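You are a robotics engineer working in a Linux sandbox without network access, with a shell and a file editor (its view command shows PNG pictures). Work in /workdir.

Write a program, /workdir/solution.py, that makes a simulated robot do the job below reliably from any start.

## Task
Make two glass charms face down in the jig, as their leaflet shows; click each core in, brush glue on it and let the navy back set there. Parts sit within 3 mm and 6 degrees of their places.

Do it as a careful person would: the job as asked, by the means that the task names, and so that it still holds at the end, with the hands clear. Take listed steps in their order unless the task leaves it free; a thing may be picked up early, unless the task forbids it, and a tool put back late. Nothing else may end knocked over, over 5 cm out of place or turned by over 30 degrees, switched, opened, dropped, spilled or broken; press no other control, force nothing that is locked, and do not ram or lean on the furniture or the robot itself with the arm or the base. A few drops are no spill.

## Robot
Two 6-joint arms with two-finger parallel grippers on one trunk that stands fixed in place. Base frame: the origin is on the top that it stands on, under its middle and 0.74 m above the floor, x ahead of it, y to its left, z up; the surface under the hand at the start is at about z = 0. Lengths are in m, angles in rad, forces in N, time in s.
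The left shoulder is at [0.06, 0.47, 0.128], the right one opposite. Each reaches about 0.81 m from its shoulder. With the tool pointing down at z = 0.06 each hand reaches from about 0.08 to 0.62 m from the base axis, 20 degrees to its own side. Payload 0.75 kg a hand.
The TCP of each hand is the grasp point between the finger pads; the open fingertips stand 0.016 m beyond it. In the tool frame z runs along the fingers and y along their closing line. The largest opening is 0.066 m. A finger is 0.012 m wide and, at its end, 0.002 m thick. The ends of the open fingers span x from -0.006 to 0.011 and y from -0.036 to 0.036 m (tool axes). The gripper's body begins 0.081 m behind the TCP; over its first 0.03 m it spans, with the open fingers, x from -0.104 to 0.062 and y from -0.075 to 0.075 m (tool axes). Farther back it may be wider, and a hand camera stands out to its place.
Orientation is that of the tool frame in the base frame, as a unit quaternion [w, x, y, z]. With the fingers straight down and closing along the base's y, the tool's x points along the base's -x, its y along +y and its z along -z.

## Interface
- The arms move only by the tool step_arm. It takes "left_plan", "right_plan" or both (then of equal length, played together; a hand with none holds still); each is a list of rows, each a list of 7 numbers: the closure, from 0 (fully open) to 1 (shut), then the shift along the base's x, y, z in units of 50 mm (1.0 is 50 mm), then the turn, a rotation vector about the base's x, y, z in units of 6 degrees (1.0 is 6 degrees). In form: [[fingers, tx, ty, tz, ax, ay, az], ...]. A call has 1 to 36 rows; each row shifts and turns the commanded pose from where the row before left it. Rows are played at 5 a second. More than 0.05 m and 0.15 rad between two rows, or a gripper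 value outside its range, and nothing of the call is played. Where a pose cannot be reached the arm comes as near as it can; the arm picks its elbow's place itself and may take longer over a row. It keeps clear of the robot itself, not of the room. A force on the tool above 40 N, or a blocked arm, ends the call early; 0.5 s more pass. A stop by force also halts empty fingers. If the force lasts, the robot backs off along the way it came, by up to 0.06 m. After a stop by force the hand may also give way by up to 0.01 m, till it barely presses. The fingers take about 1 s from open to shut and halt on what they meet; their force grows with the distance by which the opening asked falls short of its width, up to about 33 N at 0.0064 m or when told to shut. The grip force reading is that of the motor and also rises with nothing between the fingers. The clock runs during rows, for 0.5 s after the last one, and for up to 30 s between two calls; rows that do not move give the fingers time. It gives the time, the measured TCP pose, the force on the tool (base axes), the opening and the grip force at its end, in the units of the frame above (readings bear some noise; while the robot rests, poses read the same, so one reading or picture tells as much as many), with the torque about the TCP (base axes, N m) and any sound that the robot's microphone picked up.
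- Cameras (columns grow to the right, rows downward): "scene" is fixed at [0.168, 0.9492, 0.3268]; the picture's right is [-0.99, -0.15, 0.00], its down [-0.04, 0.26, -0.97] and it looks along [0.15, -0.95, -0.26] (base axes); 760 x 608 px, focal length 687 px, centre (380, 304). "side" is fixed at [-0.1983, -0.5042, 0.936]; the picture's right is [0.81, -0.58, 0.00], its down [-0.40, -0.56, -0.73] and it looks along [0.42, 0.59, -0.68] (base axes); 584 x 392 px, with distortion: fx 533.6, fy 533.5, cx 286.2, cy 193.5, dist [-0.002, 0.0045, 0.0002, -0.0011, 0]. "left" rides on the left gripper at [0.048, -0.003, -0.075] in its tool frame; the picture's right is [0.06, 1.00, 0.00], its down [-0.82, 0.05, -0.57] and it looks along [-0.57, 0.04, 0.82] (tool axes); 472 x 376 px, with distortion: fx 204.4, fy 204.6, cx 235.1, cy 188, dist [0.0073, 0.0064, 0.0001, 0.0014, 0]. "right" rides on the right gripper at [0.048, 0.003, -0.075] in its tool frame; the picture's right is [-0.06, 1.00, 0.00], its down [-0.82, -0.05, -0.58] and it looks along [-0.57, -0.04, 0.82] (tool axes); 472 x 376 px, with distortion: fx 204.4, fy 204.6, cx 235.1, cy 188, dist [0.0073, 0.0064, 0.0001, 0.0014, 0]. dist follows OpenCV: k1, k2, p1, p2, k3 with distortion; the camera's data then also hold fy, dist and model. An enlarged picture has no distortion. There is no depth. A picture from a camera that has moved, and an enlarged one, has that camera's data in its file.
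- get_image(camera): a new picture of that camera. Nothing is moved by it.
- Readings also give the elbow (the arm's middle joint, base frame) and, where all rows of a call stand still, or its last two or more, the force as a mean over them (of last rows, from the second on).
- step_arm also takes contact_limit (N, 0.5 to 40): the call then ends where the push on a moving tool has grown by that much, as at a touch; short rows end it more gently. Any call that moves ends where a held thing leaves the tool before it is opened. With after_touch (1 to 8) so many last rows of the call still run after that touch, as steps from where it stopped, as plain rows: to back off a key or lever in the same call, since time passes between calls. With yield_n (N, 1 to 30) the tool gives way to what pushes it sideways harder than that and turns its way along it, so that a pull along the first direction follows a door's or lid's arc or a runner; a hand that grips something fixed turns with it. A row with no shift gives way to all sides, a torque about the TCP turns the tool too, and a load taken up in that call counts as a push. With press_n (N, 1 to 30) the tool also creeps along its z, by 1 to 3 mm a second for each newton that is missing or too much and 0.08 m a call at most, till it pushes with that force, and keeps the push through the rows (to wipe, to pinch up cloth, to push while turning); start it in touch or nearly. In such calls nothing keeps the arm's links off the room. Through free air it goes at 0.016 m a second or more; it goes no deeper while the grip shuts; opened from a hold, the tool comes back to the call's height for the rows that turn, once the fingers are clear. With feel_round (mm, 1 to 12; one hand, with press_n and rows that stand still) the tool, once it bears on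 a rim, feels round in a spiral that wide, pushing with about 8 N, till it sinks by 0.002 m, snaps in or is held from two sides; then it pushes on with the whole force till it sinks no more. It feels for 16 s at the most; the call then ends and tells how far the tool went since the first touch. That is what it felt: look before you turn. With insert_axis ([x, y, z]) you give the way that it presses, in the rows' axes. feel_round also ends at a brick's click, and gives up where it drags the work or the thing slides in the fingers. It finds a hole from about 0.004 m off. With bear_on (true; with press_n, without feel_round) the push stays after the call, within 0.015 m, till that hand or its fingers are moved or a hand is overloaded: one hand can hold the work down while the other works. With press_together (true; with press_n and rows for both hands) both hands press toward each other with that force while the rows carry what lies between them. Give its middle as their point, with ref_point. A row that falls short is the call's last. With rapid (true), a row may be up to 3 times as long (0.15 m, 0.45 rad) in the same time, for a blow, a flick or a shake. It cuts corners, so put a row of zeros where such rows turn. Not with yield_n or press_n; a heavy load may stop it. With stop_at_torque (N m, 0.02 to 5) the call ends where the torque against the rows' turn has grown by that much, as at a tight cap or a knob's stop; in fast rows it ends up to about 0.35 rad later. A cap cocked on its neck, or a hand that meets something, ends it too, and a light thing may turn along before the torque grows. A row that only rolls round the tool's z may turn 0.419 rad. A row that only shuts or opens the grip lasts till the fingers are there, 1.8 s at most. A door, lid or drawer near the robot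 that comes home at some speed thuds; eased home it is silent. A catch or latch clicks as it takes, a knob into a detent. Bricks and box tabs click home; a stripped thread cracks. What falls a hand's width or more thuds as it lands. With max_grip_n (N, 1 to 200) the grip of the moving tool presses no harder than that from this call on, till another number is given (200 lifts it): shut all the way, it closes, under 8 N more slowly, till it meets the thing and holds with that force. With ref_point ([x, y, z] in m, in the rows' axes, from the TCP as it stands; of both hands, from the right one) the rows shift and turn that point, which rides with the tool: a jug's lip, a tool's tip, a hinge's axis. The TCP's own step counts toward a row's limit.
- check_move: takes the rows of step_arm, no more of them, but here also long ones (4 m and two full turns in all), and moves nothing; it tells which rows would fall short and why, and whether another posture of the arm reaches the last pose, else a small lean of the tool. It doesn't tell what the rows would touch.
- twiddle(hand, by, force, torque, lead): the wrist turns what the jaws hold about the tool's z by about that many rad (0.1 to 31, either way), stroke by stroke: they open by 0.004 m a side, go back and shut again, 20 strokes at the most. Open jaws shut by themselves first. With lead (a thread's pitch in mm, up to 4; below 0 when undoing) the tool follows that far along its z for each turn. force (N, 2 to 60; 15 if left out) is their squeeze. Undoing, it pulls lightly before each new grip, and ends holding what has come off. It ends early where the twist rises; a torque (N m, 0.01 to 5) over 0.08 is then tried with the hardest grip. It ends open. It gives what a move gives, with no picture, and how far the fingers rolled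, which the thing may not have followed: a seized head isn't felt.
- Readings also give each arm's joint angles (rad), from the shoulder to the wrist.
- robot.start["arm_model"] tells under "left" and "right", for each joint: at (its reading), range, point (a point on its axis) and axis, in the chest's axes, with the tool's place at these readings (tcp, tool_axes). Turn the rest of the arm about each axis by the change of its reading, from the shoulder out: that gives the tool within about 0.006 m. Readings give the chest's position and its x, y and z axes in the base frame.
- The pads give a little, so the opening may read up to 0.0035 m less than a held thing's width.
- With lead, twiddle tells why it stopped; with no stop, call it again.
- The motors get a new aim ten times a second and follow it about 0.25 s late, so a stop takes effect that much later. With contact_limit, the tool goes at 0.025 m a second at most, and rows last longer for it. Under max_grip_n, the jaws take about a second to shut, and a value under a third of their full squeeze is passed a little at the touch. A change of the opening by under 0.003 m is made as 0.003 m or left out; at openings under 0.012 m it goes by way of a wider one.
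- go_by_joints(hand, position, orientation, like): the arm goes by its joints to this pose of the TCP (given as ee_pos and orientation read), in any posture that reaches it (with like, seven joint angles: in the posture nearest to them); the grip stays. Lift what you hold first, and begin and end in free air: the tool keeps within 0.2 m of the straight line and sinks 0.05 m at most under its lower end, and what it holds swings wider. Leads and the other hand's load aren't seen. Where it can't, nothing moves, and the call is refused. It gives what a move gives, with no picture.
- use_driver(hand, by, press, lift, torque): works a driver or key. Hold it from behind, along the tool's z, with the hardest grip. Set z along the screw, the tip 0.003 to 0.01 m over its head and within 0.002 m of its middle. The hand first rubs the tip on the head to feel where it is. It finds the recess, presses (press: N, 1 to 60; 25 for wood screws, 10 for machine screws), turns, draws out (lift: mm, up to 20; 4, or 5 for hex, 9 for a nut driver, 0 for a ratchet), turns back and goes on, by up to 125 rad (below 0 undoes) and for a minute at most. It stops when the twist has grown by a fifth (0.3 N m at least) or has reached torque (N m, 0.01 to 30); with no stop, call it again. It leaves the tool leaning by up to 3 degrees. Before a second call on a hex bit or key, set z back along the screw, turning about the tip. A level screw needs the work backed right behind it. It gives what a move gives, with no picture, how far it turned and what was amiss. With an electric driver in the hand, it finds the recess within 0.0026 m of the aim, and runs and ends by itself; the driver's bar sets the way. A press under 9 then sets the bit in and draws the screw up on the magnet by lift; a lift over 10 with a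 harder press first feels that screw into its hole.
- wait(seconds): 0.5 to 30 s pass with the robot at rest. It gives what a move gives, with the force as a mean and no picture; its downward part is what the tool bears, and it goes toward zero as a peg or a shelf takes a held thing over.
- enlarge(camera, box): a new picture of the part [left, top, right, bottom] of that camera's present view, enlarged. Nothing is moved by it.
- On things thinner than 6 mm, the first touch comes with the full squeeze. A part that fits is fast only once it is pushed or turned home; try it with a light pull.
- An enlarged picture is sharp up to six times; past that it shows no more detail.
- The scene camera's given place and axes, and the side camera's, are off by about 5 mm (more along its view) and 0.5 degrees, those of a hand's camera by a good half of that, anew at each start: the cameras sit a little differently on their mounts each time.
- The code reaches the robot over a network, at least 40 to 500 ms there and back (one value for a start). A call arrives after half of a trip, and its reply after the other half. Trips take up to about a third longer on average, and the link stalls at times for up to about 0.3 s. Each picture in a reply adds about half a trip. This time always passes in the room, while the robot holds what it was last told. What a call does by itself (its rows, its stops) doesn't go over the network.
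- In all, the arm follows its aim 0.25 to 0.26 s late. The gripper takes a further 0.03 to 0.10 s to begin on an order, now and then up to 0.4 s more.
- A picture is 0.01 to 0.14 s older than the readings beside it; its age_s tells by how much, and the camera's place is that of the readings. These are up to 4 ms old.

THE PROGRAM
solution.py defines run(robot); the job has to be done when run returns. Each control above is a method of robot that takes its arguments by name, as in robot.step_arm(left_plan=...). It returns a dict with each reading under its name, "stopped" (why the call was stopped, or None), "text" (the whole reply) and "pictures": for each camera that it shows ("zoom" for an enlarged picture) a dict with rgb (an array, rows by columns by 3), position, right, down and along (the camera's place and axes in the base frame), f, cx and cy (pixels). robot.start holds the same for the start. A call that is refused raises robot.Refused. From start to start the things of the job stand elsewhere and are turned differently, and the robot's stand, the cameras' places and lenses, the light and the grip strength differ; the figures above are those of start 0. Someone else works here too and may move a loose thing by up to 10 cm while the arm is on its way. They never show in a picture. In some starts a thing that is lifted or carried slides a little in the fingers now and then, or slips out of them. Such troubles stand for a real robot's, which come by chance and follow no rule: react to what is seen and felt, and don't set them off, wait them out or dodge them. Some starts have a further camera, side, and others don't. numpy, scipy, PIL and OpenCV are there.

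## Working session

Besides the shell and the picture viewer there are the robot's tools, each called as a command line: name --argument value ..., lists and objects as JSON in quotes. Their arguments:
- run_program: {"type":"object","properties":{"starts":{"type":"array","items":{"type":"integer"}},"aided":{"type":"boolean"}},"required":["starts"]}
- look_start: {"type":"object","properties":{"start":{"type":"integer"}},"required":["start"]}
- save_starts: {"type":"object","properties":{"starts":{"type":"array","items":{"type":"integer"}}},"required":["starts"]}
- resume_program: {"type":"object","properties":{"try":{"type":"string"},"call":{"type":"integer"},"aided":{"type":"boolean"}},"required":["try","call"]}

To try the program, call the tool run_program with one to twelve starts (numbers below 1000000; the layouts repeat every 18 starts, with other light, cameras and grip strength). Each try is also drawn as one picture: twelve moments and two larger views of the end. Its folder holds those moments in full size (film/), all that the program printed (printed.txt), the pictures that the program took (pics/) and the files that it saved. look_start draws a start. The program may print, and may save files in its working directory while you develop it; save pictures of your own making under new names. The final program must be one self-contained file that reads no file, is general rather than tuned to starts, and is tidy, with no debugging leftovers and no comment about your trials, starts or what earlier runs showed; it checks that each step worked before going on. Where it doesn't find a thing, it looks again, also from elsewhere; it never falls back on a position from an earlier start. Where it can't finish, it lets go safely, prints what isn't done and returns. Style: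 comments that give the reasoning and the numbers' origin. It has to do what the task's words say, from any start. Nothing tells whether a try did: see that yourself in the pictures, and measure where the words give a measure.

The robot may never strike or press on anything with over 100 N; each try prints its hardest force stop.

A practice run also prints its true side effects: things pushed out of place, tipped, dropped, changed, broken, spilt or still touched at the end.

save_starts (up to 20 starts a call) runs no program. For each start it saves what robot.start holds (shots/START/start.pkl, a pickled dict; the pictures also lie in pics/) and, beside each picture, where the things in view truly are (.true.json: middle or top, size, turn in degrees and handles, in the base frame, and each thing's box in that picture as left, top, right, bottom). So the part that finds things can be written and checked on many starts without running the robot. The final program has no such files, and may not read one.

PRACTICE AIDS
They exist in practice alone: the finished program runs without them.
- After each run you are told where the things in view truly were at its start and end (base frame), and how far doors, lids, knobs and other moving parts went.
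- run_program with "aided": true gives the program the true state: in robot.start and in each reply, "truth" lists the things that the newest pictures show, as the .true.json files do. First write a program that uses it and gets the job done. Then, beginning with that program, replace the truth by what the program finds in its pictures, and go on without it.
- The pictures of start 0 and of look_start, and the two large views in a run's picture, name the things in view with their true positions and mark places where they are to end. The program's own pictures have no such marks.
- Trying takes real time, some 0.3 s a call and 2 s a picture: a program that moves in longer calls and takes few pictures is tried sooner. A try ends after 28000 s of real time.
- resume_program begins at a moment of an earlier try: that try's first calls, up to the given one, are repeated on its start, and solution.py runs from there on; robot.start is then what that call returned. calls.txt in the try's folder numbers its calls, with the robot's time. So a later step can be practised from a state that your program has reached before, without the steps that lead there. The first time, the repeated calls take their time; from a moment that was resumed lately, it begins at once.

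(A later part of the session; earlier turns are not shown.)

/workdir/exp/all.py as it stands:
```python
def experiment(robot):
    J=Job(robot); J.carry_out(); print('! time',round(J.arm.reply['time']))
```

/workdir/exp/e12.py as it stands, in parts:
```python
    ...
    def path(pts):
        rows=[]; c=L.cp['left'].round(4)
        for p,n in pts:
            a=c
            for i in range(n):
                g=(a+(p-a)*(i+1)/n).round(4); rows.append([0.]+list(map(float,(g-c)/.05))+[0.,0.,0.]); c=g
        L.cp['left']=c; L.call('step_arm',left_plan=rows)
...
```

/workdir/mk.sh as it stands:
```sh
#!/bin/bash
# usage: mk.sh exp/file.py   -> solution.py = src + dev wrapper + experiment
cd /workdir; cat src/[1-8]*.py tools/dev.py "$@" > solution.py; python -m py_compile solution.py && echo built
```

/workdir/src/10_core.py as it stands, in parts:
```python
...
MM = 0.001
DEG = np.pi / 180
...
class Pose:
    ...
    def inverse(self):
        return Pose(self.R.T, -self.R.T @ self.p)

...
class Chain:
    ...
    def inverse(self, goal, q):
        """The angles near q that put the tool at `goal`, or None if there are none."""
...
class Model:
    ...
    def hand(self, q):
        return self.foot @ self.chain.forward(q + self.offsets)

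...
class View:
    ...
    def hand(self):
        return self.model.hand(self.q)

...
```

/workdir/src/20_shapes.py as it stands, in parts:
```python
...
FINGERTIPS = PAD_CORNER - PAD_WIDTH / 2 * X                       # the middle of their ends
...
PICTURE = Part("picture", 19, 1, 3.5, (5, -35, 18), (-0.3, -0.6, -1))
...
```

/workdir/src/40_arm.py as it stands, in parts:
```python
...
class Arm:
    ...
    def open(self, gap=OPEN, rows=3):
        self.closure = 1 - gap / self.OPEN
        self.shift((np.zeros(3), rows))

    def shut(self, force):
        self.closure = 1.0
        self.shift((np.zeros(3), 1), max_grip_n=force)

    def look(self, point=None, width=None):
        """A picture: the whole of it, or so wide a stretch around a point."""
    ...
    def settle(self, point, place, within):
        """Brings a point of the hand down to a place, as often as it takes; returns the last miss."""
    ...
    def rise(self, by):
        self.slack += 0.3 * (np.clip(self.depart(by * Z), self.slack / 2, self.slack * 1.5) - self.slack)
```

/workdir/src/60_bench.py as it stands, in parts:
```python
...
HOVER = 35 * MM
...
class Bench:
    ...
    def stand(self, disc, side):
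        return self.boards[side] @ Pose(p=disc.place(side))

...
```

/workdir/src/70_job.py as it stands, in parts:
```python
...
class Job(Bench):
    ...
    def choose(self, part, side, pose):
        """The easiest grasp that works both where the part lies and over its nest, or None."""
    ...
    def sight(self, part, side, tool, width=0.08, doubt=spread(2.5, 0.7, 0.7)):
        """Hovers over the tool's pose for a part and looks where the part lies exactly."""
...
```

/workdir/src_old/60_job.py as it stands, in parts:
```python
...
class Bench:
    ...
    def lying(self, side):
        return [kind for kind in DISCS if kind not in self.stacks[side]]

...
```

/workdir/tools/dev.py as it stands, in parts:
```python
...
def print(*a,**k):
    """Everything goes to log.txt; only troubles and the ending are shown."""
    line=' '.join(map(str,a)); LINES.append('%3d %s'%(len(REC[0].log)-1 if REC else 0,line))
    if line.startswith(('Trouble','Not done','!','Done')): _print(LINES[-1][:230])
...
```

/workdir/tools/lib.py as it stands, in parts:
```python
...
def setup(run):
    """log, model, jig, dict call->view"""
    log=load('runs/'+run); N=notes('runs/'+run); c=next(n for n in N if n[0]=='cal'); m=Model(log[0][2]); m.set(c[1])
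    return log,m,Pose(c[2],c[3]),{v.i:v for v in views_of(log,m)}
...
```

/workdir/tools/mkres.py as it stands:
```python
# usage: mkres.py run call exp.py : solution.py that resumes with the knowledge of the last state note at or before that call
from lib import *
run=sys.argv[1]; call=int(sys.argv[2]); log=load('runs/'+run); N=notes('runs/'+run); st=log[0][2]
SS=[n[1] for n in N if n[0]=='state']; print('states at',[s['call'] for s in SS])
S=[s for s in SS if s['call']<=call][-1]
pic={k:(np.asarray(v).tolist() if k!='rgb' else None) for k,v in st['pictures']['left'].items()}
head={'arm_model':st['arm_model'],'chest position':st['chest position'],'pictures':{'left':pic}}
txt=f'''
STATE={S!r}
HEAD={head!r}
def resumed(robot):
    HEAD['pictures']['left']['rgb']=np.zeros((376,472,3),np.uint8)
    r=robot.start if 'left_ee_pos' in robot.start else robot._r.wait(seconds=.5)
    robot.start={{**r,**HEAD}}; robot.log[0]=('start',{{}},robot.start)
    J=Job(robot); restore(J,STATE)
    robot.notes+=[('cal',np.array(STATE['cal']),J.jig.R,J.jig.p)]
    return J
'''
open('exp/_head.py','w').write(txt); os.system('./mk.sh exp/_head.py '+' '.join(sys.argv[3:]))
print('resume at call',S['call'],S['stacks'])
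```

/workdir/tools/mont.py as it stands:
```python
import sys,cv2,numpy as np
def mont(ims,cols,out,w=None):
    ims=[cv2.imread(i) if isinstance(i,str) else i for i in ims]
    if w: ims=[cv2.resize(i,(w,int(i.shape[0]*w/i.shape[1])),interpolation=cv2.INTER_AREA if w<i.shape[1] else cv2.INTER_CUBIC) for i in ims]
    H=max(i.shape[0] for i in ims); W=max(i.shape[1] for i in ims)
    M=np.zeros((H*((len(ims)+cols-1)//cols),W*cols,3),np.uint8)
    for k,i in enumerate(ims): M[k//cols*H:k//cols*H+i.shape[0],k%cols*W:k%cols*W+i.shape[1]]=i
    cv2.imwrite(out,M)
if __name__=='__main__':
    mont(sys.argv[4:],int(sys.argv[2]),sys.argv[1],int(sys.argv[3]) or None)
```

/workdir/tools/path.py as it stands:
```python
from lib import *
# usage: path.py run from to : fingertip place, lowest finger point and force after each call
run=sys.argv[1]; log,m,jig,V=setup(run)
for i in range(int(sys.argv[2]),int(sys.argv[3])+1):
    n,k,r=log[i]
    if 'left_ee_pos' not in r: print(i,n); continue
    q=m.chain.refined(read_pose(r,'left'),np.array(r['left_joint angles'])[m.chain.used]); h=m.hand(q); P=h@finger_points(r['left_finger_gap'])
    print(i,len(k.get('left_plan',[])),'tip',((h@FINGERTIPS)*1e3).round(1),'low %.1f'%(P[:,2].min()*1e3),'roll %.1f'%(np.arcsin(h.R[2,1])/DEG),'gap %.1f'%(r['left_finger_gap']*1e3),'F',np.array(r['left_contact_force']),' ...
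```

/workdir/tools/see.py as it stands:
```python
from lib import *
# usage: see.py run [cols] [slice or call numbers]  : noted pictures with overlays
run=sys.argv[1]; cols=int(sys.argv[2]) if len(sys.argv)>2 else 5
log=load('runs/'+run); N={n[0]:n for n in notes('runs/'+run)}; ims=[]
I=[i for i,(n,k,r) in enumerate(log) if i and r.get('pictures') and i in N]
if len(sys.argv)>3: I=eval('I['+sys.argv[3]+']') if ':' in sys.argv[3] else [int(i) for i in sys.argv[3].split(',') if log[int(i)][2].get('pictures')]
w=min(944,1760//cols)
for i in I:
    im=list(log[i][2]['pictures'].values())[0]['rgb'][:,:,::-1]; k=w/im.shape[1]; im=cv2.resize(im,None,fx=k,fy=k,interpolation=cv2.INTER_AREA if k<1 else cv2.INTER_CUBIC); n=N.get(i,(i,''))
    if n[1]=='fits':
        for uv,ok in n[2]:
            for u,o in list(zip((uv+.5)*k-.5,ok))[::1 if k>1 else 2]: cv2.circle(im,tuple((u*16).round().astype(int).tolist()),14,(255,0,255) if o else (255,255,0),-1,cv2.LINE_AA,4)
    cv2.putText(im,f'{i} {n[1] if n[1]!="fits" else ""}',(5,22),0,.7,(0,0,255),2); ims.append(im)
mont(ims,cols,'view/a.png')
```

resume_program --try "052_start4" --call 100 --aided true

```text
start 4: the program ran to its end; ended at 574 s after 114 calls; force stops 0; side effects: none; picture: runs/053_start4/film.png
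truly, at the start (base frame, m): brass bezel middle [0.219, 0.258, 0.006], turned 138.0 degrees; glass cabochon middle [0.237, 0.388, 0.018], turned -72.0 degrees; picture disc middle [0.335, 0.345, 0.019], turned -72.0 degrees; navy card back middle [0.403, 0.367, 0.019], turned -72.0 degrees; brass bezel middle [0.441, 0.119, 0.004], turned -45.0 degrees; glass cabochon middle [0.311, -0.063, 0.018], turned -89.0 degrees; picture disc middle [0.39, 0.009, 0.019], turned -89.0 degrees; navy card back middle [0.462, 0.01, 0.019], turned -89.0 degrees; inked core middle [0.314, 0.412, 0.02], turned -72.0 degrees; inked core middle [0.391, -0.061, 0.02], turned -89.0 degrees; album page middle [0.425, -0.463, 0.017], turned -90.0 degrees; album page middle [0.425, -0.551, 0.017], turned -90.0 degrees; album front cover middle [0.425, -0.375, 0.018], turned -90.0 degrees; page board middle [0.425, -0.375, 0.008], turned -90.0 degrees; nut board middle [0.295, -0.525, 0.004], turned -90.0 degrees; album back cover middle [0.285, -0.375, 0.012], turned -90.0 degrees
truly, at the end (base frame, m): brass bezel middle [0.345, 0.2, 0.024], turned -90.0 degrees; glass cabochon middle [0.237, 0.388, 0.018], turned -72.0 degrees; picture disc middle [0.335, 0.346, 0.019], turned -72.0 degrees; navy card back middle [0.403, 0.367, 0.019], turned -72.0 degrees; brass bezel middle [0.345, 0.121, 0.024], turned -90.0 degrees; glass cabochon middle [0.311, -0.063, 0.018], turned -89.0 degrees; picture disc middle [0.39, 0.009, 0.019], turned -89.0 degrees; navy card back middle [0.462, 0.01, 0.019], turned -89.0 degrees; inked core middle [0.314, 0.412, 0.02], turned -72.0 degrees; inked core middle [0.391, -0.061, 0.02], turned -89.0 degrees; left layer board middle [0.319, 0.377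, 0.009], turned -72.0 degrees; sample charm middle [0.384, 0.434, 0.014], turned -72.0 degrees; album page middle [0.425, -0.463, 0.017], turned -90.0 degrees; album page middle [0.425, -0.551, 0.017], turned -90.0 degrees; album front cover middle [0.425, -0.375, 0.018], turned -90.0 degrees; page board middle [0.425, -0.375, 0.008], turned -90.0 degrees
-0.4  2. ] [ 0.  -0.3  2.2] [ 0.4 -0.6 -5.8 -0.2  6.4  0.5]
 20 ! 0 [0.29 0.29 2.15] [0. 0. 0.] [ 0.24 -0.75 -1.59] [-0.19 -0.74 -1.69] [  0.5   1.2   4.4  -0.4 -10.    0.7]
 25 ! 0.3 [ 0.3   0.71 -1.56] [-0.54 -0.11 -0.2 ] [-0.21 -0.79  0.42] [ 0.33 -0.68  0.42] [-0.6 -1.6  2.5  5.3 -5.5 -2.7]
 30 ! 0.5 [-0.57  1.49 -0.68] [-0.53  0.41 -0.3 ] [-0.53 -1.08  0.61] [ 0.32 -0.54  0.91] [-0.5 -0.5 -0.5  7.4 -2.1 -8.9]
 33 ! 0 [0.35 0.25 2.93] [0. 0. 0.] [-1.35  0.15 -1.81] [-1.57  0.09 -1.82] [ 2.2  1.4  2.6 -1.6  0.4  7.4]
 38 ! 0.3 [ 1.23 -0.19  2.03] [ 0.31  0.23 -0.  ] [-0.19 -0.48  0.2 ] [-0.39 -0.68 -0.  ] [ 1.5  1.7 -3.9 -2.6  3.1  2.5]
 43 ! 0.5 [ 0.26  1.99 -3.69] [-0.26 -0.89  1.1 ] [-0.17 -1.42  2.21] [-0.27 -1.32  2.41] [ 2.2  0.9 -8.7 -1.9  6.1  2.9]
 46 ! 0 [1.23 0.58 0.72] [0. 0. 0.] [-0.75 -0.21 -1.  ] [-0.29  0.23 -1.3 ] [ 0.5  0.6  2.   2.4 -1.8  2.3]
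 51 ! 0.3 [-0.14 -0.12  0.31] [ 0.44  0.22 -0.1 ] [-0.51  0.18 -1.1 ] [-0.07  0.19 -1.49] [-0.2 -1.3  6.3  2.5 -5.8 -2.9]
 56 ! 0.5 [ 1.64 -0.77  5.02] [ 0.14  0.48 -0.21] [-0.5 -0.2  0.3] [0.03 0.15 0.49] [ 1.  -0.7  0.2 -0.4  0.5  1.2]
 64 ! 0 [-0.73  0.13 -0.84] [0. 0. 0.] [-0.76 -0.18 -1.29] [-0.86  0.02 -1.39] [ 1.2  3.5  1.8  1.  -1.4  0.7]
 69 ! 0.3 [ 1.33 -0.    1.45] [-0.3  -0.35 -0.2 ] [ 0.1  -0.09  0.  ] [ 0.   -0.24 -0.  ] [ 1.8  0.7 -0.7 -2.4  0.4  7. ]
 74 ! 0.5 [ 0.11  0.58 -0.44] [-0.53 -0.19 -0.1 ] [-0.5 -0.2  0.1] [-0.5   0.02  0.2 ] [ 1.6 -1.5  1.  -0.   0.5  1.6]
 77 ! 0 [0.61 0.11 0.06] [0. 0. 0.] [-0.43  0.   -0.9 ] [-0.73  0.1  -1.1 ] [ 0.3  1.9  1.7  0.5 -1.7  2. ]
 82 ! 0.3 [ 0.55 -0.29  1.57] [-0.3 -0.4 -0.1] [-0.34  0.16 -0.3 ] [-0.2   0.39 -0.2 ] [-2.2  0.4  0.8  2.8  0.3  2.6]
 87 ! 0.5 [0.56 0.14 2.55] [-0.4 -0.4 -0.2] [-0.3  -0.12 -0.  ] [-0.2  -0.02  0.1 ] [-0.8 -1.1  1.   2.3 -0.3 -3.9]
 90 ! 0 [-0.57 -0.36 -0.25] [0. 0. 0.] [-0.55  0.47 -1.49] [-0.99  0.17 -1.69] [ 1.9  4.2  1.8 -3.7 -1.3  3.8]
 95 ! 0.3 [1.77 0.46 2.35] [-0.34 -0.83 -0.4 ] [-1.6  -0.68 -0.89] [-1.46 -0.56 -0.89] [4.1 2.1 1.5 1.4 2.3 3.4]
100 ! 0.5 [ 2.31 -0.01  0.75] [-0.41 -0.43 -0.2 ] [-0.61 -0.32 -0.  ] [-0.61 -0.22  0.1 ] [ 2.2 -1.5  1.4 -0.1  0.   8.1]
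103 ! 0 [0.68 0.7  0.45] [0. 0. 0.] [-1.2  -0.39 -1.49] [-1.4  -0.39 -1.59] [ 2.4  4.2  1.9  1.4 -0.2  3.6]
108 ! 0.3 [1.71 0.08 1.45] [-1.38 -0.43 -0.29] [-1.77 -0.91 -0.5 ] [-1.58 -0.63 -0.39] [ 5.6 -0.4  2.3  0.8  2.   9.5]
113 ! 0.5 [1.84 0.09 1.24] [ 0.1  0.  -0.4] [ 0.33 -0.83 -0.4 ] [ 0.22 -0.46 -0.5 ] [ 1.2  1.3  0.4  1.8 -4.  -1.7]
```

```bash
cd /workdir && grep -E "^ *[0-9]+ (glass|picture|core) " runs/052_start4/log.txt | cut -c1-30; python tools/see.py 052_start4 3 $(grep -E "^ *[0-9]+ (glass|picture|core) 1" runs/052_start4/log.txt | awk '{print $1}' | paste -sd,) ; ls start0 start0/pics view | head -40
```

```text
104 glass 1 [0.03 0.64 1.46] 0
130 glass -1 [0.1  0.32 0.53] 
153 picture 1 [0.   0.3  1.08]
175 picture -1 [0.51 0.32 0.48
198 core 1 [0.46 0.38 1.13] 0.
232 core -1 [0.45 0.2  0.39] 0
start0:
pics

start0/pics:
000_left.json
000_left.png
000_right.json
000_right.png
000_scene.json
000_scene.png
000_side.json
000_side.png

view:
3.png
9.png
a.png
b.png
cal0.pkl
cal0.png
cal1.pkl
cal1.png
cal14.pkl
cal14.png
cal6.pkl
cal6.png
cal_008_start0.pkl
cal_008_start0.png
cal_008_start1.pkl
cal_008_start1.png
cal_008_start14.pkl
cal_008_start14.png
cal_008_start6.pkl
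cal_008_start6.png
cal_009_start0.pkl
cal_009_start0.png
cal_009_start6.pkl
cal_009_start6.png
scenes0.png
scenes1.png
```

View /workdir/view/a.png

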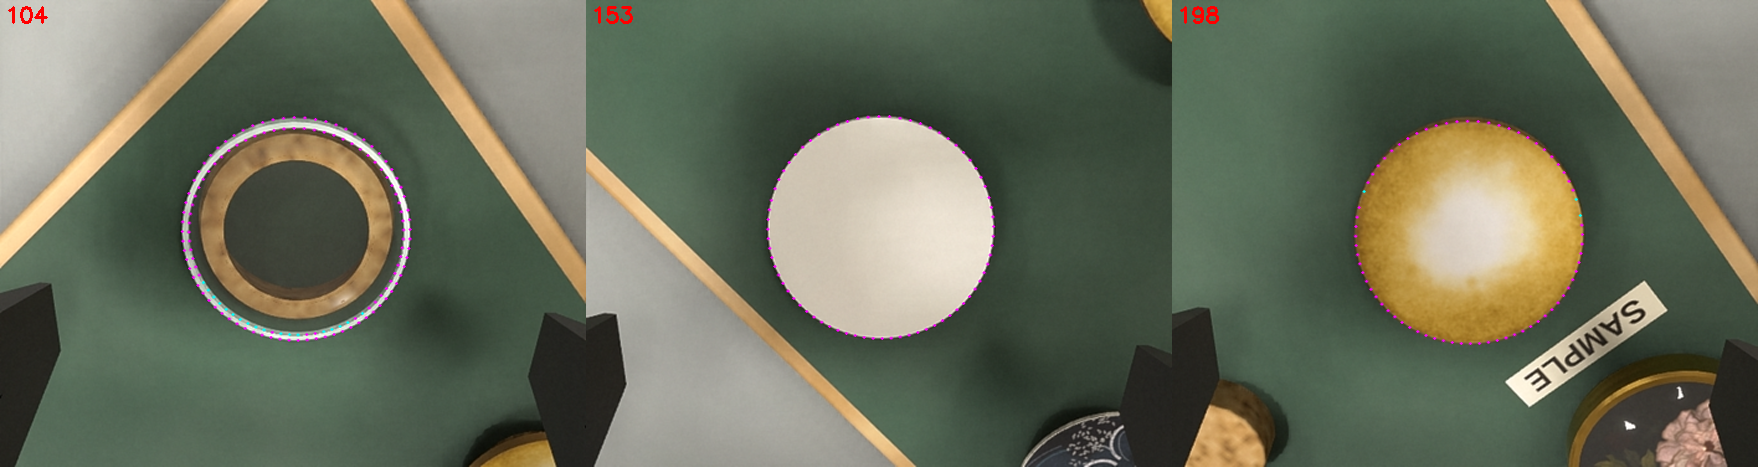

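```bash
cd /workdir && cat > exp/roll.py <<'E'
def experiment(robot):
    J=resumed(robot); arm=J.arm
    if arm.hand.p[2]<.06: arm.rise(HOVER)
    def yaw(key):
        arm.look(arm.hand@FINGERTIPS,.08); T=[t for t in robot.log[-1][2]['truth'] if key in t['name']]
        t=min(T,key=lambda t:np.linalg.norm(np.array(t['centre'])-arm.hand@FINGERTIPS))
        return t['yaw']-np.arctan2(-arm.hand.R[0,1],arm.hand.R[1,1])/DEG,t['yaw']
    out=[]
    for part,side,key in ((PICTURE,1,'picture'),(PICTURE,-1,'picture')):
      for k in range(20):
        J.lying[part,side]=J.stand(part,side); grasp=J.choose(part,side,J.lying[part,side])
        view,pose=J.sight(part,side,J.lying[part,side]@grasp.tool)
        arm.open(grasp.gap,1); miss=arm.settle(grasp.point,pose@grasp.tool@grasp.point,np.array([1,1,.6])*MM)
        a=yaw(key) if k%2 else (robot.log[-1] and None)
        t0=[t for t in next(r for n,kk,r in robot.log[::-1] if n=='enlarge')['truth'] if key in t['name']]; t0=min(t0,key=lambda t:np.linalg.norm(np.array(t['centre'])-pose.p))['yaw']
        arm.shut(4); b=yaw(key); held=arm.hand.inverse()@pose; held.p[1]=0
        arm.rise(HOVER); c=yaw(key)
        arm.settle(held.p,J.stand(part,side).p+1.5*MM*Z,np.array([1,1,1])*MM); d=yaw(key)
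        arm.open(45*MM,1); arm.rise(HOVER)
        out.append('%+.0f/%+.0f/%+.0f'%(b[1]-t0,c[0]-b[0],d[0]-c[0]))
      print('!',side,' '.join(out)); out=[]
E
python tools/mkres.py 052_start4 120 exp/roll.py
```

```text
built
states at [38, 38, 71, 100, 126, 149, 171, 194, 220, 227, 251, 260, 299, 326, 337, 360, 389, 393]
resume at call 100 {1: 1, -1: 1}
```

resume_program --try "052_start4" --call 100 --aided true

```text
start 4: the program ran to its end; ended at 699 s after 168 calls; force stops 0; side effects: none; picture: runs/054_start4/film.png
truly, at the start (base frame, m): brass bezel middle [0.219, 0.258, 0.006], turned 138.0 degrees; glass cabochon middle [0.237, 0.388, 0.018], turned -72.0 degrees; picture disc middle [0.335, 0.345, 0.019], turned -72.0 degrees; navy card back middle [0.403, 0.367, 0.019], turned -72.0 degrees; brass bezel middle [0.441, 0.119, 0.004], turned -45.0 degrees; glass cabochon middle [0.311, -0.063, 0.018], turned -89.0 degrees; picture disc middle [0.39, 0.009, 0.019], turned -89.0 degrees; navy card back middle [0.462, 0.01, 0.019], turned -89.0 degrees; inked core middle [0.314, 0.412, 0.02], turned -72.0 degrees; inked core middle [0.391, -0.061, 0.02], turned -89.0 degrees; album page middle [0.425, -0.463, 0.017], turned -90.0 degrees; album page middle [0.425, -0.551, 0.017], turned -90.0 degrees; album front cover middle [0.425, -0.375, 0.018], turned -90.0 degrees; page board middle [0.425, -0.375, 0.008], turned -90.0 degrees; nut board middle [0.295, -0.525, 0.004], turned -90.0 degrees; album back cover middle [0.285, -0.375, 0.012], turned -90.0 degrees
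truly, at the end (base frame, m): brass bezel middle [0.345, 0.2, 0.024], turned -90.0 degrees; glass cabochon middle [0.237, 0.388, 0.018], turned -72.0 degrees; picture disc middle [0.34, 0.344, 0.019], turned -70.0 degrees; navy card back middle [0.403, 0.367, 0.019], turned -72.0 degrees; brass bezel middle [0.345, 0.121, 0.024], turned -90.0 degrees; glass cabochon middle [0.311, -0.063, 0.018], turned -89.0 degrees; picture disc middle [0.39, 0.009, 0.019], turned -89.0 degrees; navy card back middle [0.462, 0.01, 0.019], turned -89.0 degrees; inked core middle [0.313, 0.412, 0.02], turned -72.0 degrees; inked core middle [0.391, -0.061, 0.02], turned -89.0 degrees; left layer board middle [0.319, 0.377, 0.009], turned -72.0 degrees; sample charm middle [0.384, 0.434, 0.014], turned -72.0 degrees; album page middle [0.425, -0.463, 0.017], turned -90.0 degrees; album page middle [0.425, -0.551, 0.017], turned -90.0 degrees; album front cover middle [0.425, -0.375, 0.018], turned -90.0 degrees; page board middle [0.425, -0.375, 0.008], turned -90.0 degrees
168 ! ^^^^^^^^^^^^^^^^^^^^^^^^^^^^^^^^^^^^^^^^^^^^^^
  File "solution.py", line 907, in play
    raise Dropped("the held thing has left the fingers")
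<run_path>.Dropped: the held thing has left the fingers
```

```bash
cd /workdir && python - <<'E'
import sys; sys.path.insert(0,'tools')
from lib import *
log,m,jig,V=setup('054_start4'); s=''
for i,v in V.items():
    T=[t for t in log[i][2]['truth'] if 'picture' in t['name'] and t['centre'][1]>.2][0]
    s+=('\n' if v.gap>.06 else '')+'%d:g%d %d(%.1f) '%(i,v.gap*1e3,T['yaw'],T['yaw']-np.arctan2(-v.hand.R[0,1],v.hand.R[1,1])/DEG)
print(s)
E
python tools/path.py 054_start4 160 168; tail -12 runs/054_start4/log.txt | cut -c1-150
```

```text
4:g66 -72(-45.0) 9:g37 -72(-45.4) 11:g37 -72(-45.4) 14:g37 -72(-45.3) 
20:g66 -72(-45.4) 24:g51 -72(-45.3) 26:g37 -72(-45.3) 28:g37 -72(-45.3) 31:g37 -72(-45.2) 
37:g66 -72(-45.2) 43:g37 -72(-45.2) 45:g37 -72(-45.2) 50:g37 -72(-45.2) 
56:g66 -72(-45.5) 60:g51 -72(-45.4) 62:g37 -72(-45.7) 64:g37 -72(-45.7) 67:g37 -72(-45.6) 
73:g66 -72(-45.3) 80:g37 -72(-45.3) 82:g37 -72(-45.2) 85:g37 -72(-45.2) 
91:g66 -72(-45.3) 95:g51 -72(-45.2) 97:g37 -72(-45.2) 99:g37 -72(-45.2) 103:g37 -72(-45.2) 
109:g66 -72(-45.4) 114:g37 -72(-45.4) 116:g37 -72(-45.3) 120:g37 -72(-45.3) 
126:g66 -72(-45.3) 130:g51 -72(-45.2) 132:g37 -72(-45.2) 134:g37 -72(-45.2) 137:g37 -72(-45.1) 
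143:g66 -72(-45.5) 148:g37 -72(-45.4) 150:g37 -72(-45.3) 153:g37 -72(-45.3) 
159:g66 -72(-45.3) 163:g51 -72(-45.2) 165:g37 -72(-45.2) 167:g37 -72(-45.1) 
160 1 tip [339.9 343.6  53.8] low 53.6 roll -0.1 gap 51.0 F [ 2.5 -0.2  5.2] q   
161 20 tip [337.3 346.1  25.6] low 25.4 roll -0.0 gap 51.0 F [-0.1  0.5  5.6] q   
162 20 tip [335.7 345.4  17.4] low 17.2 roll -0.1 gap 51.0 F [-0.3  0.8  4.2] q   
163 enlarge
164 1 tip [335.4 345.1  17. ] low 16.8 roll 0.3 gap 37.2 F [-1.1  0.8  4.6] q   
165 enlarge
166 8 tip [335.4 344.3  54.2] low 54.0 roll -0.1 gap 37.2 F [ 1.3  0.  -8.2] q   
167 enlarge
168 20 tip [340.6 343.9  36.4] low 36.0 roll 0.3 gap 18.9 F [-0.7  1.6 -2. ] q  stopped in row 13 (left hand): the held thing left the tool; the commanded pose is now the measured one 
    self.come_down(place + 7 * MM * Z - self.hand @ point)
    ~~~~~~~~~~~~~~^^^^^^^^^^^^^^^^^^^^^^^^^^^^^^^^^^^^^^^^
  File "solution.py", line 961, in come_down
    if not self.shift((by + run_up, 2), (last - run_up, 3), (-last, 12), (np.zeros(3), 3)):
           ~~~~~~~~~~^^^^^^^^^^^^^^^^^^^^^^^^^^^^^^^^^^^^^^^^^^^^^^^^^^^^^^^^^^^^^^^^^^^^^
  File "solution.py", line 915, in shift
    return self.play([Pose(p=p) for p in np.cumsum(steps, 0)], False, **options)
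           ~~~~~~~~~^^^^^^^^^^^^^^^^^^^^^^^^^^^^^^^^^^^^^^^^^^^^^^^^^^^^^^^^^^^^
  File "solution.py", line 907, in play
    raise Dropped("the held thing has left the fingers")
<run_path>.Dropped: the held thing has left the fingers
```

```bash
cd /workdir && ./mk.sh exp/all.py
```

```text
built
```

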